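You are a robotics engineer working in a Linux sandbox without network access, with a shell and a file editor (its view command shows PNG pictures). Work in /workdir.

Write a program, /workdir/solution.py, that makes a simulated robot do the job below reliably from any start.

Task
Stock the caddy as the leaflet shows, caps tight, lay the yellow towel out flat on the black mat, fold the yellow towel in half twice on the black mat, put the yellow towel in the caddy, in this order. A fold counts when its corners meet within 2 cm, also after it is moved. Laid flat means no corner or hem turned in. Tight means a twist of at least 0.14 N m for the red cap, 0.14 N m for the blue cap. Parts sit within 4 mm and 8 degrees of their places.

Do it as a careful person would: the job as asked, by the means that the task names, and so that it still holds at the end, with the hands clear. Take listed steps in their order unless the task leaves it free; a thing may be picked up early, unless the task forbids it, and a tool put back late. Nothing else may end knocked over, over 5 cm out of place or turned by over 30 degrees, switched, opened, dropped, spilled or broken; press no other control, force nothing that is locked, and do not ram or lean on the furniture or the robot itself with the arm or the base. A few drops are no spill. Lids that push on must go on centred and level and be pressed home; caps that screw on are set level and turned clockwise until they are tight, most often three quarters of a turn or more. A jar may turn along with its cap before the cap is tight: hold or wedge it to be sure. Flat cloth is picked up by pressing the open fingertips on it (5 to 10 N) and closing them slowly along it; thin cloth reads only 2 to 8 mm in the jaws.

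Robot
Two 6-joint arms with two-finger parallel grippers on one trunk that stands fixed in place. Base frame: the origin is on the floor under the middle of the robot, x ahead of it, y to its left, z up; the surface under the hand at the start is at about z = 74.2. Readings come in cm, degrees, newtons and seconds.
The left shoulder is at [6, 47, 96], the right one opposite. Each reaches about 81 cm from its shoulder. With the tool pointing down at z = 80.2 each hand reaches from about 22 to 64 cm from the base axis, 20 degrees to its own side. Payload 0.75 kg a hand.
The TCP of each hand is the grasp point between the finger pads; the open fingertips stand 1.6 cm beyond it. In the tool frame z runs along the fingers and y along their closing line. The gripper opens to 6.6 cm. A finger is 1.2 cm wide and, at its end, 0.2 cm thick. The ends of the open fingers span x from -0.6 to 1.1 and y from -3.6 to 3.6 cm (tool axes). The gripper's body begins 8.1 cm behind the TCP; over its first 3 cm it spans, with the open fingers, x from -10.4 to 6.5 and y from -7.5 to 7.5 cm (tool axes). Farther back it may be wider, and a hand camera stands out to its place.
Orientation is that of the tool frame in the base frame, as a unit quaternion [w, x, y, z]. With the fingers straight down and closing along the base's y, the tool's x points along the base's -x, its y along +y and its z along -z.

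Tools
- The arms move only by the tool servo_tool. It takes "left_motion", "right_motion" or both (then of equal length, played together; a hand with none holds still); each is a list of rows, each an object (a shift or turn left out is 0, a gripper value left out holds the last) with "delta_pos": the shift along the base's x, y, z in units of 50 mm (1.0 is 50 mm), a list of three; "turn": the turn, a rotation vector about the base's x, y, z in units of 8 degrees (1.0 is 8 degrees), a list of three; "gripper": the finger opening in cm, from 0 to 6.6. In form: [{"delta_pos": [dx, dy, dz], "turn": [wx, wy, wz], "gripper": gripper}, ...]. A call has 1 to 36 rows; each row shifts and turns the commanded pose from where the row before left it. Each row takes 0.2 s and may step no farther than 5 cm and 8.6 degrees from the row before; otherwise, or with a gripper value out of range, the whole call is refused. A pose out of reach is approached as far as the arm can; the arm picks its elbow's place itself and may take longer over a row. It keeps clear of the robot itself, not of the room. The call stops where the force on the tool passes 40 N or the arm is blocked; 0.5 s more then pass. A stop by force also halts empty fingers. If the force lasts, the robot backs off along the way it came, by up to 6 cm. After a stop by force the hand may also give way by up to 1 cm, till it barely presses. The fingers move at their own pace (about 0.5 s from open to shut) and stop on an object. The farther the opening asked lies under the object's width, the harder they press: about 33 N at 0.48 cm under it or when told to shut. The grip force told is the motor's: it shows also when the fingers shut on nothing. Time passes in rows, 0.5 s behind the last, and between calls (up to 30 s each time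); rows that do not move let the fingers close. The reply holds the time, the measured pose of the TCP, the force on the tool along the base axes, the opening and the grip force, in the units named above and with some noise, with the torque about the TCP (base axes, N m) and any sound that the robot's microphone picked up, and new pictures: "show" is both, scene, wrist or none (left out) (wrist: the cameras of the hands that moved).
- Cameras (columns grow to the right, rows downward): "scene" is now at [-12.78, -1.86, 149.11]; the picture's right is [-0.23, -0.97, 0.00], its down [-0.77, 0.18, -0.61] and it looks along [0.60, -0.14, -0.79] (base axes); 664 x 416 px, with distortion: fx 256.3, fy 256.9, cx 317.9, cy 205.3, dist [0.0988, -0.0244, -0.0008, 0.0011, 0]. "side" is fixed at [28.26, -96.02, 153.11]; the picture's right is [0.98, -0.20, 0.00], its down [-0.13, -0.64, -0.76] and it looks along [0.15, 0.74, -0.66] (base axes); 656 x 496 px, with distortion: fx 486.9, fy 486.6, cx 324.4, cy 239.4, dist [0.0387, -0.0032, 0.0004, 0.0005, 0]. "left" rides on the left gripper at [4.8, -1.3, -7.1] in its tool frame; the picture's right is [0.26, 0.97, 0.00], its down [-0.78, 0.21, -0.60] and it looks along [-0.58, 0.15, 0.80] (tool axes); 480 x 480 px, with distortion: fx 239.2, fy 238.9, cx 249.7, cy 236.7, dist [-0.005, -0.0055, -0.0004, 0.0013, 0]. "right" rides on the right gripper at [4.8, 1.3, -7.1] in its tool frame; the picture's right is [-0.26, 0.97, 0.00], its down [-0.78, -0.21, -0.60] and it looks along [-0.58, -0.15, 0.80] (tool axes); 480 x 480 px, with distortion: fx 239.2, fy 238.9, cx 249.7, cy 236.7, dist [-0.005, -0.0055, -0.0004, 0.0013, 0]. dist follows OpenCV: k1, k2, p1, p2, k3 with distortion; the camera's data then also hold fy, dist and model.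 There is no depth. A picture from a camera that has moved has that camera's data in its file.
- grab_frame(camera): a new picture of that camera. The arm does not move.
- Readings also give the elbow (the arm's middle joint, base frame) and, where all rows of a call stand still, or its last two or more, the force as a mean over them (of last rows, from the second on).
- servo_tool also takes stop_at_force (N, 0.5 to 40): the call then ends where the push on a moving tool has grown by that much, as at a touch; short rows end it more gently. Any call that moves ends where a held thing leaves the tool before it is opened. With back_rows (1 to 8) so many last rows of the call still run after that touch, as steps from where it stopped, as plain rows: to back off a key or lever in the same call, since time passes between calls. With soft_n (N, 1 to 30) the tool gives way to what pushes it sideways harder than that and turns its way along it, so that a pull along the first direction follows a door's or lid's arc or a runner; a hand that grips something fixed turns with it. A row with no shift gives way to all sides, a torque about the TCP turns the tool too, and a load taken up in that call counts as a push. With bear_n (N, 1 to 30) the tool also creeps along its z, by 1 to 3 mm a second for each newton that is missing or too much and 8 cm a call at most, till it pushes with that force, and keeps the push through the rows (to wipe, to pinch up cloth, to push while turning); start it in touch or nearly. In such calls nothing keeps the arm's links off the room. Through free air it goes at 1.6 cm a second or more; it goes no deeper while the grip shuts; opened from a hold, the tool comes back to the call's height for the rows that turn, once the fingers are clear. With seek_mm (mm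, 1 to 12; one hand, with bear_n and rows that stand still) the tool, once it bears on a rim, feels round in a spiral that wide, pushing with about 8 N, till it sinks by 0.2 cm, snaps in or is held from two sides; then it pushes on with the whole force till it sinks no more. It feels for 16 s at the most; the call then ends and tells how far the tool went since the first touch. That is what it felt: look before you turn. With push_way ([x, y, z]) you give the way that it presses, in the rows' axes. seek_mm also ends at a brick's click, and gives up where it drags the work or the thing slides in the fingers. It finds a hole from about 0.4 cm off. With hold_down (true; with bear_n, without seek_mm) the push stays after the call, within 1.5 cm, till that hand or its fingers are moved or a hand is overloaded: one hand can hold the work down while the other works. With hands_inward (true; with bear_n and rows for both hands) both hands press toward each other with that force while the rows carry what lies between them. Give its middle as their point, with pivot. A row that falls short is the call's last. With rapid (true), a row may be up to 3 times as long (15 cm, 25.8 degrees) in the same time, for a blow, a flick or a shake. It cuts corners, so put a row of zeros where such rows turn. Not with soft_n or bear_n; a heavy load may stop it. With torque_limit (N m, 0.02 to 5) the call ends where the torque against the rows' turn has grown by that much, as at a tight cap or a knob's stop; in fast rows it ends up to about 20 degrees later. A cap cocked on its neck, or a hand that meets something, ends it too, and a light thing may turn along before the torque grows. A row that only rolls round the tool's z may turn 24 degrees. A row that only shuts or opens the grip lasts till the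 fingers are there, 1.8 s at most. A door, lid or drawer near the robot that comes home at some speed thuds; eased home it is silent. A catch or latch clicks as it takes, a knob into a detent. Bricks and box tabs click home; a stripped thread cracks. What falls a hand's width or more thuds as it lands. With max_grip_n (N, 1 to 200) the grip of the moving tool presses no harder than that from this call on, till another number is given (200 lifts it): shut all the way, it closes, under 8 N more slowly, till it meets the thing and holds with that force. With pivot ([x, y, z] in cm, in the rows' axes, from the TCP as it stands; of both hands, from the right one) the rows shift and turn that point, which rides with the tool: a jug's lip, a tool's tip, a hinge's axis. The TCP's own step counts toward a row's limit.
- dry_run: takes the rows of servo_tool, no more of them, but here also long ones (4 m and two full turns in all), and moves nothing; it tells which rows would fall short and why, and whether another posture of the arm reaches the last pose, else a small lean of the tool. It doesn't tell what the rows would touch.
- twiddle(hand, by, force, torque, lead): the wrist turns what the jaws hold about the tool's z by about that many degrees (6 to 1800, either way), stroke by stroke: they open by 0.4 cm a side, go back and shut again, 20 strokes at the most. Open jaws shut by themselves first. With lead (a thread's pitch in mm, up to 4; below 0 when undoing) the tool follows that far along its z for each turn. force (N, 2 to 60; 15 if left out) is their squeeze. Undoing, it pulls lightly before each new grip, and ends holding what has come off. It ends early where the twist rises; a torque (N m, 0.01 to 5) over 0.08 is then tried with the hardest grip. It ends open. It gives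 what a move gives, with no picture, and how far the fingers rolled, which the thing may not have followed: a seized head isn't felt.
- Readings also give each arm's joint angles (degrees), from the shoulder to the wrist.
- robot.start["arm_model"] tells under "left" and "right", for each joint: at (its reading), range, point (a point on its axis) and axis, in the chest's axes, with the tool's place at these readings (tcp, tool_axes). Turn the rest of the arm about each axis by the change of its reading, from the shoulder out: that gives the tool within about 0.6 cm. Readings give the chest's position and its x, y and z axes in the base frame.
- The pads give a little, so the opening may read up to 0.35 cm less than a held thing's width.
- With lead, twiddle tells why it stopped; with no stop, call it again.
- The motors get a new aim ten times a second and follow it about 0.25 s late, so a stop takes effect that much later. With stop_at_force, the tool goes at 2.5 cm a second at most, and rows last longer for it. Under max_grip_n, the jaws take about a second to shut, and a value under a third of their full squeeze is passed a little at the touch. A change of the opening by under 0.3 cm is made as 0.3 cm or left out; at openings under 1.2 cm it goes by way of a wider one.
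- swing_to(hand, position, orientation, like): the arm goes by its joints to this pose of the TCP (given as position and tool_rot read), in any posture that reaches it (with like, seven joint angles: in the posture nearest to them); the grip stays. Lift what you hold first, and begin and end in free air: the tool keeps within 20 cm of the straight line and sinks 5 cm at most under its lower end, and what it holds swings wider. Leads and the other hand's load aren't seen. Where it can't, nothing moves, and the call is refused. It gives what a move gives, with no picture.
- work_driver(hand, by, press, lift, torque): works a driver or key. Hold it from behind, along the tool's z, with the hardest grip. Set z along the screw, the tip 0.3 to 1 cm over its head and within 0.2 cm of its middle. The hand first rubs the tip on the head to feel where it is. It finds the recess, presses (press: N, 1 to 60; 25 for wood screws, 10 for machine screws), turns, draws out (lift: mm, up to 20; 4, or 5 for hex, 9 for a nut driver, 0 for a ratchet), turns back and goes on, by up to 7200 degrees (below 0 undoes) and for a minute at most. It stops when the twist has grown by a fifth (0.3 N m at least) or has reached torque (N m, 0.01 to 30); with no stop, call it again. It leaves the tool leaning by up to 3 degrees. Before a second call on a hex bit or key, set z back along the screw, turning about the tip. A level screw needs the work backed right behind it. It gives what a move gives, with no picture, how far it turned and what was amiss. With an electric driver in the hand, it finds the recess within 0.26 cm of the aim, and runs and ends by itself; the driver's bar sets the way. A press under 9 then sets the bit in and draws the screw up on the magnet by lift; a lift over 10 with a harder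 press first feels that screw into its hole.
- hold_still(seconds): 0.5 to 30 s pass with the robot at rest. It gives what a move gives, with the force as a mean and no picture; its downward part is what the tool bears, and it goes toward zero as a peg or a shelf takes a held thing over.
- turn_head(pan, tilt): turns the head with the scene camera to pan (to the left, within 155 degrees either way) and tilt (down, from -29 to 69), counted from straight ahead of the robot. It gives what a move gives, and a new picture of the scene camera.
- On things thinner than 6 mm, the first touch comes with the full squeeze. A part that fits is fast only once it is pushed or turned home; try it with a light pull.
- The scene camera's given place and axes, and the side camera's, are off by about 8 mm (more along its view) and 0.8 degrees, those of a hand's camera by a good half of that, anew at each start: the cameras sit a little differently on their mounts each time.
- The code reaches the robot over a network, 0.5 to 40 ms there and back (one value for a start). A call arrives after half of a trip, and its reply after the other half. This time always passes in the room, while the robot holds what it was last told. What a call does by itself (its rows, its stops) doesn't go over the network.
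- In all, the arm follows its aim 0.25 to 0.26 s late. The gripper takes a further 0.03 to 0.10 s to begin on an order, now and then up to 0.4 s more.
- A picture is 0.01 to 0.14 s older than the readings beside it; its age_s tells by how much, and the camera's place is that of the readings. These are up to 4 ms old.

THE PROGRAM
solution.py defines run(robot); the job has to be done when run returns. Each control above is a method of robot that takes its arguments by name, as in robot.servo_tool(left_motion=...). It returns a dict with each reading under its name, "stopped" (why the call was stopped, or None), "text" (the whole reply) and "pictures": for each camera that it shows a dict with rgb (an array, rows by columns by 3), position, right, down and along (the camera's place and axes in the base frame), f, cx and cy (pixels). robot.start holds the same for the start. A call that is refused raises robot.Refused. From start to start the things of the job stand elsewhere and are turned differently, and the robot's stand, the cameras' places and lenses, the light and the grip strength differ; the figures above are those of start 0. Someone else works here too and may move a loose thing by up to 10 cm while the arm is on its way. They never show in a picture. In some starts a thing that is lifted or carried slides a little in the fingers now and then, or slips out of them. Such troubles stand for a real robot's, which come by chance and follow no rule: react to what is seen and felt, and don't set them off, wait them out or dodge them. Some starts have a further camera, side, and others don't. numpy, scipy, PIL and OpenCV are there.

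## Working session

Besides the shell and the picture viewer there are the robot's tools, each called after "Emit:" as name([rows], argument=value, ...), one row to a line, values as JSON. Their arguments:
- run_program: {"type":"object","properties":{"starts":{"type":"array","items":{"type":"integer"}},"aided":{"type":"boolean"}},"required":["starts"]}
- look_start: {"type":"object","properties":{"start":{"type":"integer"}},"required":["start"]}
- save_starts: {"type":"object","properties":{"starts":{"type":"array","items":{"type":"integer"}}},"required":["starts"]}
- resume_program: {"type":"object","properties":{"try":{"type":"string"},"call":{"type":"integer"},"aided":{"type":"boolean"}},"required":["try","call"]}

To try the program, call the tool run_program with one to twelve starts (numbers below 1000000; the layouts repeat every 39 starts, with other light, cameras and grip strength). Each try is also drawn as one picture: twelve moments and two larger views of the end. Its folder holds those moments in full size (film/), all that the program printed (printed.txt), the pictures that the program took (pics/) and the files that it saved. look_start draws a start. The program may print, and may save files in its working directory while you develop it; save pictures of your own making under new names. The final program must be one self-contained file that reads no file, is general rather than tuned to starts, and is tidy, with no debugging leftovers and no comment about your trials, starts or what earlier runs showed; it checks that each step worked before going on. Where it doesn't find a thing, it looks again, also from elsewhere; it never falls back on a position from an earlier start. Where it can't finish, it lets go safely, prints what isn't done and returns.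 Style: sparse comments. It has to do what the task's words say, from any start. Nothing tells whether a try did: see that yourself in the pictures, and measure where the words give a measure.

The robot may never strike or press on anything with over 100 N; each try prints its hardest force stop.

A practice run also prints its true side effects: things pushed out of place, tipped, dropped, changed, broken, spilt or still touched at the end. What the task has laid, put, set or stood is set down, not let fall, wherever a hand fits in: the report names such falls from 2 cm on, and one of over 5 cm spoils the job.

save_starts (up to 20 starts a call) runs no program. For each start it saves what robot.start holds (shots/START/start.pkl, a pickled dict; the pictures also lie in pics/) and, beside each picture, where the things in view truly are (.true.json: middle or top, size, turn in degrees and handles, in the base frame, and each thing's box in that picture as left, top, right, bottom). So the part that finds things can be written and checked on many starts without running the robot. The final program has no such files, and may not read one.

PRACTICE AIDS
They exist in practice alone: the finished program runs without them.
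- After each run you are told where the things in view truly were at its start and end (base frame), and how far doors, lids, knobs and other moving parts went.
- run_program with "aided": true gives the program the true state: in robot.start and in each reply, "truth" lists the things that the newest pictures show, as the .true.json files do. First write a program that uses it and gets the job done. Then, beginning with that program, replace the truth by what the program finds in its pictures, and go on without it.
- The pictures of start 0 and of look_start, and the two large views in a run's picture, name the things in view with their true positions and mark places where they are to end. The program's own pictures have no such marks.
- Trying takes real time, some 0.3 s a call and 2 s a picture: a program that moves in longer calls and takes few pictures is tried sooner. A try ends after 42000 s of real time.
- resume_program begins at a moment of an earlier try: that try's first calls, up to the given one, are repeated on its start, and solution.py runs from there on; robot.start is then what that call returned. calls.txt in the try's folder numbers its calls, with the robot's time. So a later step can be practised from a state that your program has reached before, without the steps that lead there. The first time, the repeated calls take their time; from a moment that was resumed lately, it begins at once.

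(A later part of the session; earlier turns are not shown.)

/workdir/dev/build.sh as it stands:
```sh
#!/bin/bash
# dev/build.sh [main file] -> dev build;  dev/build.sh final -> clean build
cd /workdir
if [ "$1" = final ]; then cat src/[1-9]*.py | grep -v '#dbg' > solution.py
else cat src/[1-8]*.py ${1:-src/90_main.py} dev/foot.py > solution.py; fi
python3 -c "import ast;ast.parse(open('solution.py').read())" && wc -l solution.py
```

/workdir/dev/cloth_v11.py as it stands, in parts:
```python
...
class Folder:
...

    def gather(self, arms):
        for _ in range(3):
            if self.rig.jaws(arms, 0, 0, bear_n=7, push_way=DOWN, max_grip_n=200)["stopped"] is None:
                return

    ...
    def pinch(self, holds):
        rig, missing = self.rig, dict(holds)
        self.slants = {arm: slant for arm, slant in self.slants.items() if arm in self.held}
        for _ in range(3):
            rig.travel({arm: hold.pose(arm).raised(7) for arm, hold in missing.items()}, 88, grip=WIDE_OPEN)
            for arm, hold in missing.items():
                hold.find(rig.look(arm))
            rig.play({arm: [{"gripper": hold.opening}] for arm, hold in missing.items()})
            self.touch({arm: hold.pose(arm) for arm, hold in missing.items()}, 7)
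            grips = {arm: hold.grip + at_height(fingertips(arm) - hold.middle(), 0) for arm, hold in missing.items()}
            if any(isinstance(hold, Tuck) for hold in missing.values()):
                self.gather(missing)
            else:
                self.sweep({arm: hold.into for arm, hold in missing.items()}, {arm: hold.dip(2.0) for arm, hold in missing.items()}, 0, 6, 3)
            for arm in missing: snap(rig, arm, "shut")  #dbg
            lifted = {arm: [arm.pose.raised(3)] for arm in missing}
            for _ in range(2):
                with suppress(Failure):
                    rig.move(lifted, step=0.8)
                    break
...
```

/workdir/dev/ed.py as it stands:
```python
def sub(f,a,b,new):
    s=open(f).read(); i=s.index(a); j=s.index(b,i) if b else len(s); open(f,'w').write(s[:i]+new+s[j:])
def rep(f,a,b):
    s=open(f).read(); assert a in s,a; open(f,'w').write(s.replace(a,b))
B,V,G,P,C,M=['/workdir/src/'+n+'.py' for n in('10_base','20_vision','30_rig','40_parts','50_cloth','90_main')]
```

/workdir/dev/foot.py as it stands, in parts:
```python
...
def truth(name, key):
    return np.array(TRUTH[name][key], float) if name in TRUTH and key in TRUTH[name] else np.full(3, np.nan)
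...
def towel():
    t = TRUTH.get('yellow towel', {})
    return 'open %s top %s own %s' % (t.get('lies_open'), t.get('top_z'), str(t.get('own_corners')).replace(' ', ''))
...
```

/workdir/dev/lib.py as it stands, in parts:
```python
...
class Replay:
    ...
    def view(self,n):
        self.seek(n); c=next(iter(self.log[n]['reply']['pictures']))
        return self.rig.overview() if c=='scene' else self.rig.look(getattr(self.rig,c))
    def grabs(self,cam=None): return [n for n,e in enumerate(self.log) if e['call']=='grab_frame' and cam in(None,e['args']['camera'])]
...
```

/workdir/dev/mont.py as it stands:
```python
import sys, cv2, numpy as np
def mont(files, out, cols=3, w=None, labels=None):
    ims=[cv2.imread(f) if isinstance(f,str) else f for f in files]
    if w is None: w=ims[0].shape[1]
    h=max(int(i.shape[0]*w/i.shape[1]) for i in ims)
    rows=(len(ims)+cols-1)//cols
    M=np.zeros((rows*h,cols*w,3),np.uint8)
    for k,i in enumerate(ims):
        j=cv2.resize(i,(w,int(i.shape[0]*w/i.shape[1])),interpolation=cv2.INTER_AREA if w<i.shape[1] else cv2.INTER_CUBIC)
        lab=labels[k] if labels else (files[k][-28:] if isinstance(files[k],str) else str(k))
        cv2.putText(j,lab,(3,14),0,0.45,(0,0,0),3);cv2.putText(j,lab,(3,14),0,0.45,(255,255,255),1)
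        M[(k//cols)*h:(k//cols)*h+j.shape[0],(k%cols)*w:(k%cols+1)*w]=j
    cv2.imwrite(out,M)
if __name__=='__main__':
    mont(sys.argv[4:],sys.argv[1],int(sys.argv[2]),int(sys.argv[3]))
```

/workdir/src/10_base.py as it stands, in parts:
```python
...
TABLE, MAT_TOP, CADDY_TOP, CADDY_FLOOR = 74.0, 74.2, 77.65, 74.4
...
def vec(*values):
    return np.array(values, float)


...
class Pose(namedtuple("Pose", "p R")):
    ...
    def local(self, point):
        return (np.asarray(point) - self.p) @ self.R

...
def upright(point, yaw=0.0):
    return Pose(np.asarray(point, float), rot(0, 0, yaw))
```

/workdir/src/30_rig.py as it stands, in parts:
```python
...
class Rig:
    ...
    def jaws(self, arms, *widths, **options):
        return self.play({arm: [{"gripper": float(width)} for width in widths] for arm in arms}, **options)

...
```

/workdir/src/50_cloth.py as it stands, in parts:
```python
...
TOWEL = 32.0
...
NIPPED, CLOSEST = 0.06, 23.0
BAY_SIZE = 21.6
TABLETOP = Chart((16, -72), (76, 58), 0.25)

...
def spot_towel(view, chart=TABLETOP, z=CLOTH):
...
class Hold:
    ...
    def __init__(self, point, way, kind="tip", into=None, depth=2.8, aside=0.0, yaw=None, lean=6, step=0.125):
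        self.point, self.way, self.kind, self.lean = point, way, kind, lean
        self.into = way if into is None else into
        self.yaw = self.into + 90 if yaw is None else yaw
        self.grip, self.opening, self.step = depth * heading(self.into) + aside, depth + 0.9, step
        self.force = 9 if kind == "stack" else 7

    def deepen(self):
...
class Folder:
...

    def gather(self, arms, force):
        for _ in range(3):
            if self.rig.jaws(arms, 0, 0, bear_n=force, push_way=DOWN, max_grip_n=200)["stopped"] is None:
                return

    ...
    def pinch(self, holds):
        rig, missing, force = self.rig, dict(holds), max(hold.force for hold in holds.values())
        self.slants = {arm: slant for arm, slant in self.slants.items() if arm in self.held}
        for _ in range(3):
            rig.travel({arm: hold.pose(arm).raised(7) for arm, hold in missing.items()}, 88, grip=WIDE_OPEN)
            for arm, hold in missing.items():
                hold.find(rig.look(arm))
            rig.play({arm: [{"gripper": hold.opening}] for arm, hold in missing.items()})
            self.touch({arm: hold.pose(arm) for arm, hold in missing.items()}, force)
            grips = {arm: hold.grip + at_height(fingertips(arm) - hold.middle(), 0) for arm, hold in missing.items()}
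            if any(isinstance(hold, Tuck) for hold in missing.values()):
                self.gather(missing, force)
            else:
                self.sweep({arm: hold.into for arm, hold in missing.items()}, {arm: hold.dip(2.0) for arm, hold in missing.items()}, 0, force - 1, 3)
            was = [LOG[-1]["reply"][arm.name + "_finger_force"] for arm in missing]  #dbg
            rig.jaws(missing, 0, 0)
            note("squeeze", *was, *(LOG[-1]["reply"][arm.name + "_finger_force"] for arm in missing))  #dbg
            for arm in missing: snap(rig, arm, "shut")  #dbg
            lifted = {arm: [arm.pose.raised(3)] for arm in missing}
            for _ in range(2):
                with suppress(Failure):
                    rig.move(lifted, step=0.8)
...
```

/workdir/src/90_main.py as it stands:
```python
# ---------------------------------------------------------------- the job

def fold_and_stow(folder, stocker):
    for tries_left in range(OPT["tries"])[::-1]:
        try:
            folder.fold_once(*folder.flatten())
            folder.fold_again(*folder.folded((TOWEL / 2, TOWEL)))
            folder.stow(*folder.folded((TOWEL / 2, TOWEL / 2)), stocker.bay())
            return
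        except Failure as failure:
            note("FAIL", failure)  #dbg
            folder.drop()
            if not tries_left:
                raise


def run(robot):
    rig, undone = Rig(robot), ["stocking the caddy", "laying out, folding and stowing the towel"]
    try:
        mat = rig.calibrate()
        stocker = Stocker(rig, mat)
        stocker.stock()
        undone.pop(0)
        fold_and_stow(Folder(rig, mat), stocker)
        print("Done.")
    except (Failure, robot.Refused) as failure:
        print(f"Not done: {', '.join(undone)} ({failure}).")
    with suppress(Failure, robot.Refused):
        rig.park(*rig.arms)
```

```bash
cd /workdir && grep -H -A1 "RESYNC.*out of reach" runs/042_start*/notes.txt | cut -c10-270 | grep -v "^--" | head -24; grep -H -B1 "RESYNC.*force" runs/042_start{0,29}/notes.txt | cut -c10-120; (dev/build.sh && timeout 560 python3 dev/mock.py 44.5 -8 1 late=140 lax=1 again=0 > /tmp/mock.txt 2>&1; tail -30 /tmp/mock.txt | cut -c1-160)
```

```text
start11/notes.txt:298 RESYNC right ['right hand out of reach, approached as far as the arm can: row 6 (row 6: joint 2 at its end (1 is at the shoulder); short by 0.4 cm and 0.0 degrees)']
start11/notes.txt-298 sweep 0.22 anchor slid [-0.21 -0.04 0.07] 

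start16/notes.txt:473 RESYNC left ['left hand out of reach, approached as far as the arm can: row 7 (row 7: joint 2 at its end (1 is at the shoulder); short by 0.0 cm and 0.0 degrees)']
start16/notes.txt-473 sweep 4.73 4.73 anchor slid [-0.39 -0.20 0.04] [-0.26 0.95 0.05] 

start20/notes.txt:341 RESYNC right ['right hand out of reach, approached as far as the arm can: row 6 (row 6: joint 2 at its end (1 is at the shoulder); short by 0.1 cm and 0.0 degrees)']
start20/notes.txt-341 sweep 3.91 anchor slid [-0.26 0.74 0.06] 

start31/notes.txt:257 RESYNC right ['right hand out of reach, approached as far as the arm can: row 5 (row 5: joint 2 at its end (1 is at the shoulder); short by 0.1 cm and 0.0 degrees)']
start31/notes.txt-257 sweep 1.27 anchor slid [0.61 0.02 0.06] 
start0/notes.txt-744 pressed [-0.08 0.04 0.03] [51.07 -19.43 74.17]
start0/notes.txt:745 RESYNC right stopped in row 1 (right hand): the force on the tool passed its limit at 40 N

start29/notes.txt-591 pressed [-0.04 -0.07 -0.09] [52.26 -16.78 74.29]
start29/notes.txt:592 RESYNC right stopped in row 1 (right hand): the force on the tool passed its limit at 42 
1758 solution.py
Traceback (most recent call last):
  File "/workdir/dev/mock.py", line 96, in <module>
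    try: fold_and_stow(f,St())
         ~~~~~~~~~~~~~^^^^^^^^
  File "<string>", line 8, in fold_and_stow
  File "/workdir/src/50_cloth.py", line 677, in stow
    raise Failure("the towel doesn't lie folded in the caddy")
Failure: the towel doesn't lie folded in the caddy

1 state 537.56 -37.18 [20.59 21.98 24.96 21.92] 2.82 False 1.00 [45.00 25.00] [57.25 6.75] [70.75 27.75] [55.00 43.00]
1 judged False False 0 0
67 FAIL the towel doesn't open
75 state 476.62 -11.77 [38.21 5.71 39.78 7.65] 11.27 False 95.90 [51.25 -15.25] [56.25 -18.00] [62.75 21.25] [55.25 22.75]
75 judged False False 0 0
170 state 1071.19 -0.58 [32.51 32.25 31.51 32.27] 0.72 False 216.00 [33.50 -16.00] [65.75 -16.00] [66.50 15.50] [34.25 16.50]
178 state 1071.19 -0.58 [32.51 32.25 31.51 32.27] 0.72 False 225.50 [33.50 -16.00] [65.75 -16.00] [66.50 15.50] [34.25 16.50]
178 judged True True 0.15 0.07
207 state 995.75 0.00 [30.75 32.75 31.00 32.75] 2.75 True 257.00 [26.25 -23.50] [59.00 -23.50] [59.00 7.50] [26.25 7.25]
215 state 995.75 0.00 [30.75 32.75 31.00 32.75] 2.75 True 267.30 [26.25 -23.50] [59.00 -23.50] [59.00 7.50] [26.25 7.25]
215 judged True False 0.10 0.21
270 state 526.94 0.52 [15.50 31.77 14.61 33.50] 1.57 True 329.20 [31.00 -17.75] [62.75 -16.50] [64.50 -2.00] [31.00 -2.25]
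282 @peeled 0 open None top 81.7 own [[59.4,-14.0,74.4],[62.5,-16.6,74.4],[33.4,-16.0,81.3],[32.5,-16.4,81.4]]
329 state 306.19 0.00 [16.84 14.50 17.50 16.52] 1.75 True 400.20 [35.00 -18.00] [49.50 -18.00] [49.75 -0.50] [33.25 -1.25]
341 @peeled 0 open None top 81.6 own [[48.1,-16.0,80.6],[46.9,-14.2,81.6],[50.4,-13.6,74.4],[49.0,-14.8,79.6]]
365 FAIL the towel doesn't lie folded in the caddy
clock 447.39999999986696 gap (np.float64(0.7714457572805706), array([32.88, -5.81, 79.61]), array([ 32.87, -16.62,  78.85]))
```

```bash
cd /workdir && python3 - <<'E'
exec(open('/workdir/dev/ed.py').read())
rep(C,'''        self.force = 9 if kind == "stack" else 7
''','')
rep(C,'rig, missing, force = self.rig, dict(holds), max(hold.force for hold in holds.values())','rig, missing = self.rig, dict(holds)')
rep(C,'for arm, hold in missing.items()}, force)','for arm, hold in missing.items()}, PINCH_FORCE)')
rep(C,'self.gather(missing, force)','self.gather(missing)')
rep(C,'''    def gather(self, arms, force):
        for _ in range(3):
            if self.rig.jaws(arms, 0, 0, bear_n=force,''','''    def gather(self, arms):
        for _ in range(3):
            if self.rig.jaws(arms, 0, 0, bear_n=PINCH_FORCE,''')
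rep(C,'0, force - 1, 3)','0, PINCH_FORCE - 1, 3)')
rep(C,'BAY_SIZE = 21.6\n','BAY_SIZE, PINCH_FORCE = 21.6, 7\n')
E
python3 - <<'E'
exec(open('/workdir/dev/lib.py').read())
bay=upright(vec(38.2,-44.5,CADDY_FLOOR))
for run in ('045','046','047'):
    r=Replay(run+'_start10'); n=r.grabs('scene')[-1]
    s=spot_towel(r.view(n),z=CADDY_TOP); print(run,s.area/TOWEL**2,abs(bay.local(s.rim)[:,:2]).max(0))
for st in (0,1,2,20,31,10):
    r=Replay(f'042_start{st}'); n=int([l for l in open(r.dir+'/notes.txt') if ' stowed ' in l][0].split()[0])
    s=spot_towel(r.view(n),z=CADDY_TOP); bay=upright(truth('caddy','top')); print(st,s.area/TOWEL**2,abs(bay.local(s.rim)[:,:2]).max(0),towel())
E
```

```text
045 0.16766357421875 [10.45 10.5 ]
046 0.21295166015625 [ 9.7  21.75]
047 0.16259765625 [8.8  8.75]
0 0.15936279296875 [nan nan] open 0.18 top 78.2 own [[45.0,-49.3,75.7],[43.9,-50.3,76.0],[43.1,-49.3,74.5],[43.0,-49.3,74.6]]
1 0.219482421875 [nan nan] open 0.26 top 80.8 own [[44.1,-49.9,74.7],[43.4,-50.2,74.5],[24.9,-34.1,78.6],[45.4,-50.5,74.5]]
2 0.15704345703125 [nan nan] open 0.17 top 78.6 own [[41.8,-62.3,75.5],[42.4,-59.6,74.5],[42.5,-61.0,74.9],[43.5,-61.2,74.7]]
20 0.1619873046875 [nan nan] open 0.19 top 78.6 own [[42.5,-66.1,74.5],[40.6,-66.4,74.5],[44.9,-65.5,75.6],[45.3,-66.8,74.5]]
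31 0.16619873046875 [nan nan] open 0.22 top 79.8 own [[42.5,-64.7,74.5],[40.4,-62.0,75.0],[44.0,-65.0,75.2],[42.9,-65.2,74.9]]
10 0.2227783203125 [nan nan] open 0.25 top 79.6 own [[44.0,-32.7,75.7],[43.8,-48.2,74.5],[42.6,-48.6,75.4],[43.0,-30.1,74.5]]
```

```bash
cd /workdir && dev/build.sh; python3 -c "import ast;ast.parse(open('solution.py').read())"; grep -n "hold.force\|force" src/50_cloth.py
```

```text
1757 solution.py
177:    def sweep(self, ways, dips, width, force, steps):
194:            reply = rig.play(rows, bear_n=force, push_way=DOWN, max_grip_n=200)
204:    def touch(self, goals, force):
207:        self.rig.press(goals, force, 4)
224:            was = [LOG[-1]["reply"][arm.name + "_finger_force"] for arm in missing]  #dbg
226:            note("squeeze", *was, *(LOG[-1]["reply"][arm.name + "_finger_force"] for arm in missing))  #dbg
234:                note("grip", grips[arm], arm.width, LOG[-1]["reply"][arm.name + "_finger_force"])  #dbg
```

Emit:
run_program(starts=[3,16,28,31,7,30,8,13,12,14,15,17], aided=true)

```text
start 3: the program ran to its end; ended at 732 s after 555 calls; force stops 0; side effects: none; picture: runs/048_start3/film.png
truly, at the start (base frame, cm): red sample bottle middle [33.5, 22.6, 78.3], turned 60.0 degrees; blue sample bottle middle [42.2, 11.7, 78.3], turned 65.0 degrees; red cap middle [25.9, 15.7, 74.8], turned -158.0 degrees; blue cap middle [40.7, 34.8, 74.8], turned -97.0 degrees; yellow towel middle [56.2, 18.2, 75.9], its own corners [[49.7, 17.5, 74.1], [51.1, 6.1, 74.1], [60.5, 9.9, 75.0], [56.0, 30.6, 74.2]], 23% lying open; black mat top [44.5, -18.0, 74.2], turned -90.0 degrees; caddy top [38.0, -54.5, 74.4], turned -90.0 degrees
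truly, at the end (base frame, cm): red sample bottle middle [53.1, -48.7, 78.7], turned 148.0 degrees; blue sample bottle middle [53.0, -60.4, 78.7], turned 149.0 degrees; red cap middle [53.1, -48.7, 82.5], turned -51.0 degrees; blue cap middle [53.0, -60.4, 82.5], turned -41.0 degrees; yellow towel middle [38.4, -53.9, 76.0], its own corners [[44.4, -62.6, 75.1], [46.7, -60.1, 74.5], [45.8, -61.1, 75.6], [45.1, -60.6, 74.6]], 18% lying open; black mat top [44.5, -18.0, 74.2], turned -90.0 degrees; caddy top [38.5, -54.5, 74.4], turned -90.0 degrees; caddy middle [42.0, -54.5, 75.8], turned -90.0 degrees
Done.

start 16: the program ran to its end; ended at 1063 s after 819 calls; force stops 0; side effects: none; picture: runs/048_start16/film.png
truly, at the start (base frame, cm): red sample bottle middle [49.1, 8.6, 78.3], turned -49.0 degrees; blue sample bottle middle [45.7, 30.2, 78.3], turned -163.0 degrees; red cap middle [40.8, 14.6, 74.8], turned -170.0 degrees; blue cap middle [35.8, 29.4, 74.8], turned -141.0 degrees; yellow towel middle [58.6, 23.0, 76.0], its own corners [[53.1, 19.9, 74.1], [57.2, 10.5, 74.3], [62.2, 14.6, 75.6], [56.1, 37.7, 74.7]], 20% lying open; black mat top [49.5, -18.0, 74.2], turned -90.0 degrees; caddy top [43.0, -54.5, 74.4], turned -90.0 degrees
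truly, at the end (base frame, cm): red sample bottle middle [57.7, -48.7, 78.7], turned 37.0 degrees; blue sample bottle middle [57.7, -60.3, 78.7], turned -99.0 degrees; red cap middle [57.7, -48.7, 82.5], turned -83.0 degrees; blue cap middle [57.7, -60.3, 82.5], turned -69.0 degrees; yellow towel middle [40.7, -47.8, 76.1], its own corners [[32.3, -41.6, 74.6], [34.4, -41.5, 75.2], [50.2, -62.2, 74.5], [49.3, -62.1, 74.5]], 34% lying open; black mat top [49.5, -18.0, 74.2], turned -90.0 degrees; caddy top [43.2, -54.5, 74.4], turned -90.0 degrees; caddy middle [46.7, -54.5, 75.8], turned -90.0 degrees
Not done: laying out, folding and stowing the towel (the towel doesn't lie folded in the caddy).

start 28: the program ran to its end; ended at 810 s after 630 calls; force stops 0; side effects: none; picture: runs/048_start28/film.png
truly, at the start (base frame, cm): red sample bottle middle [47.1, 15.6, 78.3], turned 120.0 degrees; blue sample bottle middle [43.5, 30.0, 78.3], turned -175.0 degrees; red cap middle [36.6, 25.4, 74.8], turned -76.0 degrees; blue cap middle [35.8, 17.6, 74.8], turned -46.0 degrees; yellow towel middle [59.4, 20.0, 75.9], its own corners [[53.5, 20.9, 74.1], [51.6, 10.9, 74.9], [56.7, 11.2, 75.7], [66.1, 32.7, 74.1]], 21% lying open; black mat top [49.5, -18.0, 74.2], turned -90.0 degrees; caddy top [43.0, -54.5, 74.4], turned -90.0 degrees
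truly, at the end (base frame, cm): red sample bottle middle [57.9, -48.6, 78.7], turned -135.0 degrees; blue sample bottle middle [57.8, -60.2, 78.7], turned -58.0 degrees; red cap middle [57.9, -48.6, 82.5], turned 28.0 degrees; blue cap middle [57.8, -60.2, 82.5], turned 48.0 degrees; yellow towel middle [42.4, -16.3, 74.9], its own corners [[47.2, -27.7, 74.5], [51.4, -23.7, 75.1], [47.8, -21.0, 76.1], [50.8, -23.8, 74.6]], 29% lying open; black mat top [49.5, -18.0, 74.2], turned -90.0 degrees; caddy top [43.3, -54.4, 74.4], turned -90.0 degrees; caddy middle [46.8, -54.4, 75.8], turned -90.0 degrees
Not done: laying out, folding and stowing the towel (the fold is not even).

start 31: the program ran to its end; ended at 748 s after 567 calls; force stops 2, the hardest at 40 N; side effects: none; picture: runs/048_start31/film.png
truly, at the start (base frame, cm): red sample bottle middle [41.9, 7.6, 78.3], turned -70.0 degrees; blue sample bottle middle [33.3, 12.8, 78.3], turned -58.0 degrees; red cap middle [41.4, 20.6, 74.8], turned -128.0 degrees; blue cap middle [32.6, 5.2, 74.8], turned 95.0 degrees; yellow towel middle [56.1, 18.4, 76.0], its own corners [[50.0, 17.5, 74.1], [54.3, 6.8, 74.5], [56.9, 9.0, 74.4], [55.5, 32.1, 75.2]], 22% lying open; black mat top [44.5, -23.0, 74.2], turned -90.0 degrees; caddy top [38.0, -59.5, 74.4], turned -90.0 degrees
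truly, at the end (base frame, cm): red sample bottle middle [52.8, -53.7, 78.7], turned 36.0 degrees; blue sample bottle middle [52.7, -65.3, 78.7], turned 27.0 degrees; red cap middle [52.8, -53.7, 82.5], turned -32.0 degrees; blue cap middle [52.7, -65.3, 82.5], turned -165.0 degrees; yellow towel middle [37.9, -58.7, 75.9], its own corners [[44.4, -65.7, 74.5], [42.2, -65.4, 74.7], [44.4, -66.5, 74.8], [42.1, -66.7, 76.7]], 20% lying open; black mat top [44.5, -23.0, 74.2], turned -90.0 degrees; caddy top [38.2, -59.5, 74.4], turned -90.0 degrees; caddy middle [41.7, -59.5, 75.8], turned -90.0 degrees
Done.

start 7: the program ran to its end; ended at 743 s after 580 calls; force stops 0; side effects: none; picture: runs/048_start7/film.png
truly, at the start (base frame, cm): red sample bottle middle [34.0, 21.8, 78.3], turned -52.0 degrees; blue sample bottle middle [38.0, 33.0, 78.3], turned 41.0 degrees; red cap middle [49.2, 35.0, 74.8], turned 146.0 degrees; blue cap middle [43.6, 23.7, 74.8], turned -166.0 degrees; yellow towel middle [60.9, 28.4, 76.2], its own corners [[54.8, 28.2, 74.1], [56.4, 17.8, 74.1], [58.9, 20.5, 75.8], [63.0, 41.9, 74.1]], 19% lying open; black mat top [49.5, -8.0, 74.2], turned -90.0 degrees; caddy top [43.0, -44.5, 74.4], turned -90.0 degrees
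truly, at the end (base frame, cm): red sample bottle middle [57.7, -38.6, 78.7], turned 77.0 degrees; blue sample bottle middle [57.7, -50.3, 78.7], turned 127.0 degrees; red cap middle [57.7, -38.6, 82.5], turned -110.0 degrees; blue cap middle [57.7, -50.3, 82.5], turned -72.0 degrees; yellow towel middle [44.7, -45.4, 76.0], its own corners [[50.6, -53.8, 75.4], [51.9, -53.1, 74.7], [50.1, -53.2, 75.2], [48.9, -52.7, 74.6]], 19% lying open; black mat top [49.5, -8.0, 74.2], turned -90.0 degrees; caddy top [43.1, -44.5, 74.4], turned -90.0 degrees; caddy middle [46.6, -44.5, 75.8], turned -90.0 degrees
Done.

start 30: the program ran to its end; ended at 886 s after 703 calls; force stops 0; side effects: none; picture: runs/048_start30/film.png
truly, at the start (base frame, cm): red sample bottle middle [32.4, 17.9, 78.3], turned 18.0 degrees; blue sample bottle middle [48.4, 21.6, 78.3], turned -91.0 degrees; red cap middle [47.8, 33.6, 74.8], turned -41.0 degrees; blue cap middle [46.8, 14.6, 74.8], turned -1.0 degrees; yellow towel middle [60.2, 26.8, 76.2], its own corners [[54.6, 24.3, 74.1], [61.6, 16.4, 74.1], [60.1, 19.1, 79.0], [62.0, 41.2, 75.0]], 19% lying open; black mat top [49.5, -13.0, 74.2], turned -90.0 degrees; caddy top [43.0, -49.5, 74.4], turned -90.0 degrees
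truly, at the end (base frame, cm): red sample bottle middle [57.9, -43.6, 78.7], turned 118.0 degrees; blue sample bottle middle [57.9, -55.2, 78.7], turned 10.0 degrees; red cap middle [57.9, -43.6, 82.5], turned 37.0 degrees; blue cap middle [57.9, -55.2, 82.5], turned 79.0 degrees; yellow towel middle [44.8, -50.4, 75.7], its own corners [[50.6, -57.3, 74.6], [50.1, -56.7, 74.5], [51.0, -58.9, 75.7], [51.8, -57.5, 75.4]], 22% lying open; black mat top [49.5, -13.0, 74.2], turned -90.0 degrees; caddy top [43.4, -49.4, 74.4], turned -90.0 degrees; caddy middle [46.9, -49.4, 75.8], turned -90.0 degrees
Done.

start 8: the program ran to its end; ended at 738 s after 558 calls; force stops 0; side effects: none; picture: runs/048_start8/film.png
truly, at the start (base frame, cm): red sample bottle middle [36.5, 0.7, 78.4], turned 18.0 degrees; blue sample bottle middle [35.2, 7.9, 78.3], turned 170.0 degrees; red cap middle [38.9, 21.9, 74.8], turned -73.0 degrees; blue cap middle [28.2, 10.4, 74.8], turned 176.0 degrees; yellow towel middle [52.5, 14.6, 76.3], its own corners [[46.6, 14.2, 74.1], [47.8, 3.9, 74.1], [52.8, 5.5, 76.4], [52.8, 26.1, 76.3]], 17% lying open; black mat top [44.5, -23.0, 74.2], turned -90.0 degrees; caddy top [38.0, -59.5, 74.4], turned -90.0 degrees; caddy middle [41.5, -59.5, 75.8], turned -90.0 degrees
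truly, at the end (base frame, cm): red sample bottle middle [52.7, -53.7, 78.7], turned 144.0 degrees; blue sample bottle middle [52.8, -65.3, 78.7], turned -104.0 degrees; red cap middle [52.7, -53.7, 82.5], turned 20.0 degrees; blue cap middle [52.8, -65.3, 82.5], turned -93.0 degrees; yellow towel middle [39.3, -59.2, 75.9], its own corners [[43.7, -66.9, 77.2], [45.7, -68.2, 74.5], [45.3, -68.6, 75.9], [45.6, -66.9, 76.6]], 19% lying open; black mat top [44.5, -23.0, 74.2], turned -90.0 degrees; caddy top [38.2, -59.6, 74.4], turned -90.0 degrees; caddy middle [41.7, -59.6, 75.8], turned -90.0 degrees
Done.

start 13: the program ran to its end; ended at 1043 s after 781 calls; force stops 0; side effects: none; picture: runs/048_start13/film.png
truly, at the start (base frame, cm): red sample bottle middle [40.9, 15.6, 78.3], turned 98.0 degrees; blue sample bottle middle [31.8, 30.6, 78.3], turned -61.0 degrees; red cap middle [24.1, 29.5, 74.8], turned 177.0 degrees; blue cap middle [43.3, 29.6, 74.8], turned 19.0 degrees; yellow towel middle [58.6, 28.8, 75.9], its own corners [[52.6, 25.1, 74.1], [59.9, 18.5, 74.1], [65.3, 20.0, 74.1], [57.6, 43.9, 74.1]], 28% lying open; black mat top [44.5, -13.0, 74.2], turned -90.0 degrees; caddy top [38.0, -49.5, 74.4], turned -90.0 degrees
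truly, at the end (base frame, cm): red sample bottle middle [52.8, -43.7, 78.7], turned -144.0 degrees; blue sample bottle middle [52.7, -55.3, 78.7], turned 34.0 degrees; red cap middle [52.8, -43.7, 82.5], turned -66.0 degrees; blue cap middle [52.7, -55.3, 82.5], turned 108.0 degrees; yellow towel middle [49.1, -2.5, 74.4], its own corners [[34.1, -19.6, 74.3], [33.0, 12.0, 74.1], [64.3, 14.9, 74.1], [65.5, -16.3, 75.2]], 97% lying open; black mat top [44.5, -13.0, 74.2], turned -90.0 degrees; caddy top [38.2, -49.5, 74.4], turned -90.0 degrees; caddy middle [41.7, -49.5, 75.8], turned -90.0 degrees
Not done: laying out, folding and stowing the towel (the towel doesn't come to lie flat).

start 12: the program ran to its end; ended at 776 s after 601 calls; force stops 0; side effects: none; picture: runs/048_start12/film.png
truly, at the start (base frame, cm): red sample bottle middle [37.9, 13.8, 78.3], turned -33.0 degrees; blue sample bottle middle [36.9, 23.5, 78.3], turned -19.0 degrees; red cap middle [26.9, 14.1, 74.8], turned 46.0 degrees; blue cap middle [45.5, 8.1, 74.8], turned -168.0 degrees; yellow towel middle [59.1, 20.9, 76.0], its own corners [[52.9, 22.0, 74.1], [53.7, 11.3, 74.1], [56.6, 12.4, 75.0], [63.5, 33.5, 75.5]], 19% lying open; black mat top [44.5, -18.0, 74.2], turned -90.0 degrees; caddy top [38.0, -54.5, 74.4], turned -90.0 degrees; caddy middle [41.5, -54.5, 75.8], turned -90.0 degrees
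truly, at the end (base frame, cm): red sample bottle middle [52.8, -48.6, 78.7], turned 56.0 degrees; blue sample bottle middle [52.7, -60.3, 78.7], turned 62.0 degrees; red cap middle [52.8, -48.6, 82.5], turned 156.0 degrees; blue cap middle [52.7, -60.3, 82.5], turned -80.0 degrees; yellow towel middle [36.7, -54.5, 76.2], its own corners [[47.8, -61.4, 75.5], [47.4, -61.3, 75.4], [26.9, -48.5, 74.1], [45.8, -60.7, 77.9]], 24% lying open; black mat top [44.5, -18.0, 74.2], turned -90.0 degrees; caddy top [38.2, -54.4, 74.4], turned -90.0 degrees; caddy middle [41.7, -54.5, 75.8], turned -90.0 degrees
Not done: laying out, folding and stowing the towel (the towel doesn't lie folded in the caddy).

start 14: the program ran to its end; ended at 767 s after 597 calls; force stops 0; side effects: none; picture: runs/048_start14/film.png
truly, at the start (base frame, cm): red sample bottle middle [44.0, 35.6, 78.3], turned 144.0 degrees; blue sample bottle middle [36.8, 15.3, 78.3], turned 43.0 degrees; red cap middle [36.1, 39.0, 74.8], turned -126.0 degrees; blue cap middle [27.1, 20.3, 74.8], turned 170.0 degrees; yellow towel middle [58.7, 22.6, 76.0], its own corners [[52.9, 20.1, 74.1], [59.2, 10.7, 74.1], [63.2, 13.9, 74.1], [55.5, 37.1, 74.4]], 23% lying open; black mat top [44.5, -13.0, 74.2], turned -90.0 degrees; caddy top [38.0, -49.5, 74.4], turned -90.0 degrees
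truly, at the end (base frame, cm): red sample bottle middle [52.7, -43.6, 78.7], turned -142.0 degrees; blue sample bottle middle [52.7, -55.2, 78.7], turned 136.0 degrees; red cap middle [52.7, -43.6, 82.5], turned -59.0 degrees; blue cap middle [52.7, -55.2, 82.5], turned -100.0 degrees; yellow towel middle [38.5, -49.0, 76.0], its own corners [[45.8, -56.6, 74.6], [45.4, -57.4, 74.5], [44.5, -55.7, 75.7], [45.5, -55.6, 75.6]], 19% lying open; black mat top [44.5, -13.0, 74.2], turned -90.0 degrees; caddy top [38.2, -49.5, 74.4], turned -90.0 degrees; caddy middle [41.7, -49.5, 75.8], turned -90.0 degrees
Done.

start 15: the program ran to its end; ended at 1098 s after 871 calls; force stops 0; side effects: none; picture: runs/048_start15/film.png
truly, at the start (base frame, cm): red sample bottle middle [41.3, 19.3, 78.3], turned -94.0 degrees; blue sample bottle middle [44.4, 28.8, 78.3], turned 90.0 degrees; red cap middle [37.2, 35.5, 74.8], turned 127.0 degrees; blue cap middle [34.2, 19.6, 74.8], turned 15.0 degrees; yellow towel middle [57.7, 31.8, 75.8], its own corners [[51.6, 29.2, 74.1], [58.7, 20.0, 74.1], [63.9, 25.1, 74.3], [55.6, 43.7, 74.2]], 22% lying open; black mat top [44.5, -8.0, 74.2], turned -90.0 degrees; caddy top [38.0, -44.5, 74.4], turned -90.0 degrees; caddy middle [41.5, -44.5, 75.8], turned -90.0 degrees
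truly, at the end (base frame, cm): red sample bottle middle [52.7, -38.7, 78.7], turned 6.0 degrees; blue sample bottle middle [52.7, -50.3, 78.7], turned 179.0 degrees; red cap middle [52.7, -38.7, 82.5], turned -149.0 degrees; blue cap middle [52.7, -50.3, 82.5], turned 123.0 degrees; yellow towel middle [37.7, -44.5, 76.0], its own corners [[44.1, -52.6, 74.9], [44.0, -50.6, 76.2], [45.3, -52.0, 74.5], [43.7, -52.9, 75.0]], 18% lying open; black mat top [44.5, -8.0, 74.2], turned -90.0 degrees; caddy top [38.2, -44.4, 74.4], turned -90.0 degrees; caddy middle [41.7, -44.5, 75.8], turned -90.0 degrees
Done.

start 17: the program ran to its end; ended at 838 s after 642 calls; force stops 0; side effects: none; picture: runs/048_start17/film.png
truly, at the start (base frame, cm): red sample bottle middle [30.2, 9.3, 78.3], turned 2.0 degrees; blue sample bottle middle [40.9, 16.8, 78.3], turned -92.0 degrees; red cap middle [37.2, 26.4, 74.8], turned -17.0 degrees; blue cap middle [32.4, 16.3, 74.8], turned 122.0 degrees; yellow towel middle [54.1, 22.5, 75.9], its own corners [[48.2, 22.5, 74.1], [51.8, 11.1, 74.1], [54.2, 13.4, 75.0], [55.6, 37.7, 74.8]], 20% lying open; black mat top [44.5, -18.0, 74.2], turned -90.0 degrees; caddy top [38.0, -54.5, 74.4], turned -90.0 degrees
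truly, at the end (base frame, cm): red sample bottle middle [52.9, -48.7, 78.7], turned 109.0 degrees; blue sample bottle middle [52.9, -60.4, 78.7], turned -36.0 degrees; red cap middle [52.9, -48.7, 82.5], turned 67.0 degrees; blue cap middle [52.9, -60.4, 82.5], turned -174.0 degrees; yellow towel middle [40.1, -42.1, 75.9], its own corners [[28.9, -43.1, 74.1], [50.8, -23.9, 74.3], [32.4, -41.0, 76.3], [42.3, -59.1, 76.5]], 41% lying open; black mat top [44.5, -18.0, 74.2], turned -90.0 degrees; caddy top [38.3, -54.6, 74.4], turned -90.0 degrees; caddy middle [41.8, -54.6, 75.8], turned -90.0 degrees
Not done: laying out, folding and stowing the towel (the towel doesn't lie folded in the caddy).
```

```bash
cd /workdir && ls && wc -l src/*.py && ls runs | tail -15
```

```text
dev
pics
runs
shots
solution.py
src
start0
v
  132 src/10_base.py
  308 src/20_vision.py
  241 src/30_rig.py
  317 src/40_parts.py
  676 src/50_cloth.py
   29 src/90_main.py
 1703 total
045_start10
046_start10
047_start10
048_start12
048_start13
048_start14
048_start15
048_start16
048_start17
048_start28
048_start3
048_start30
048_start31
048_start7
048_start8
```

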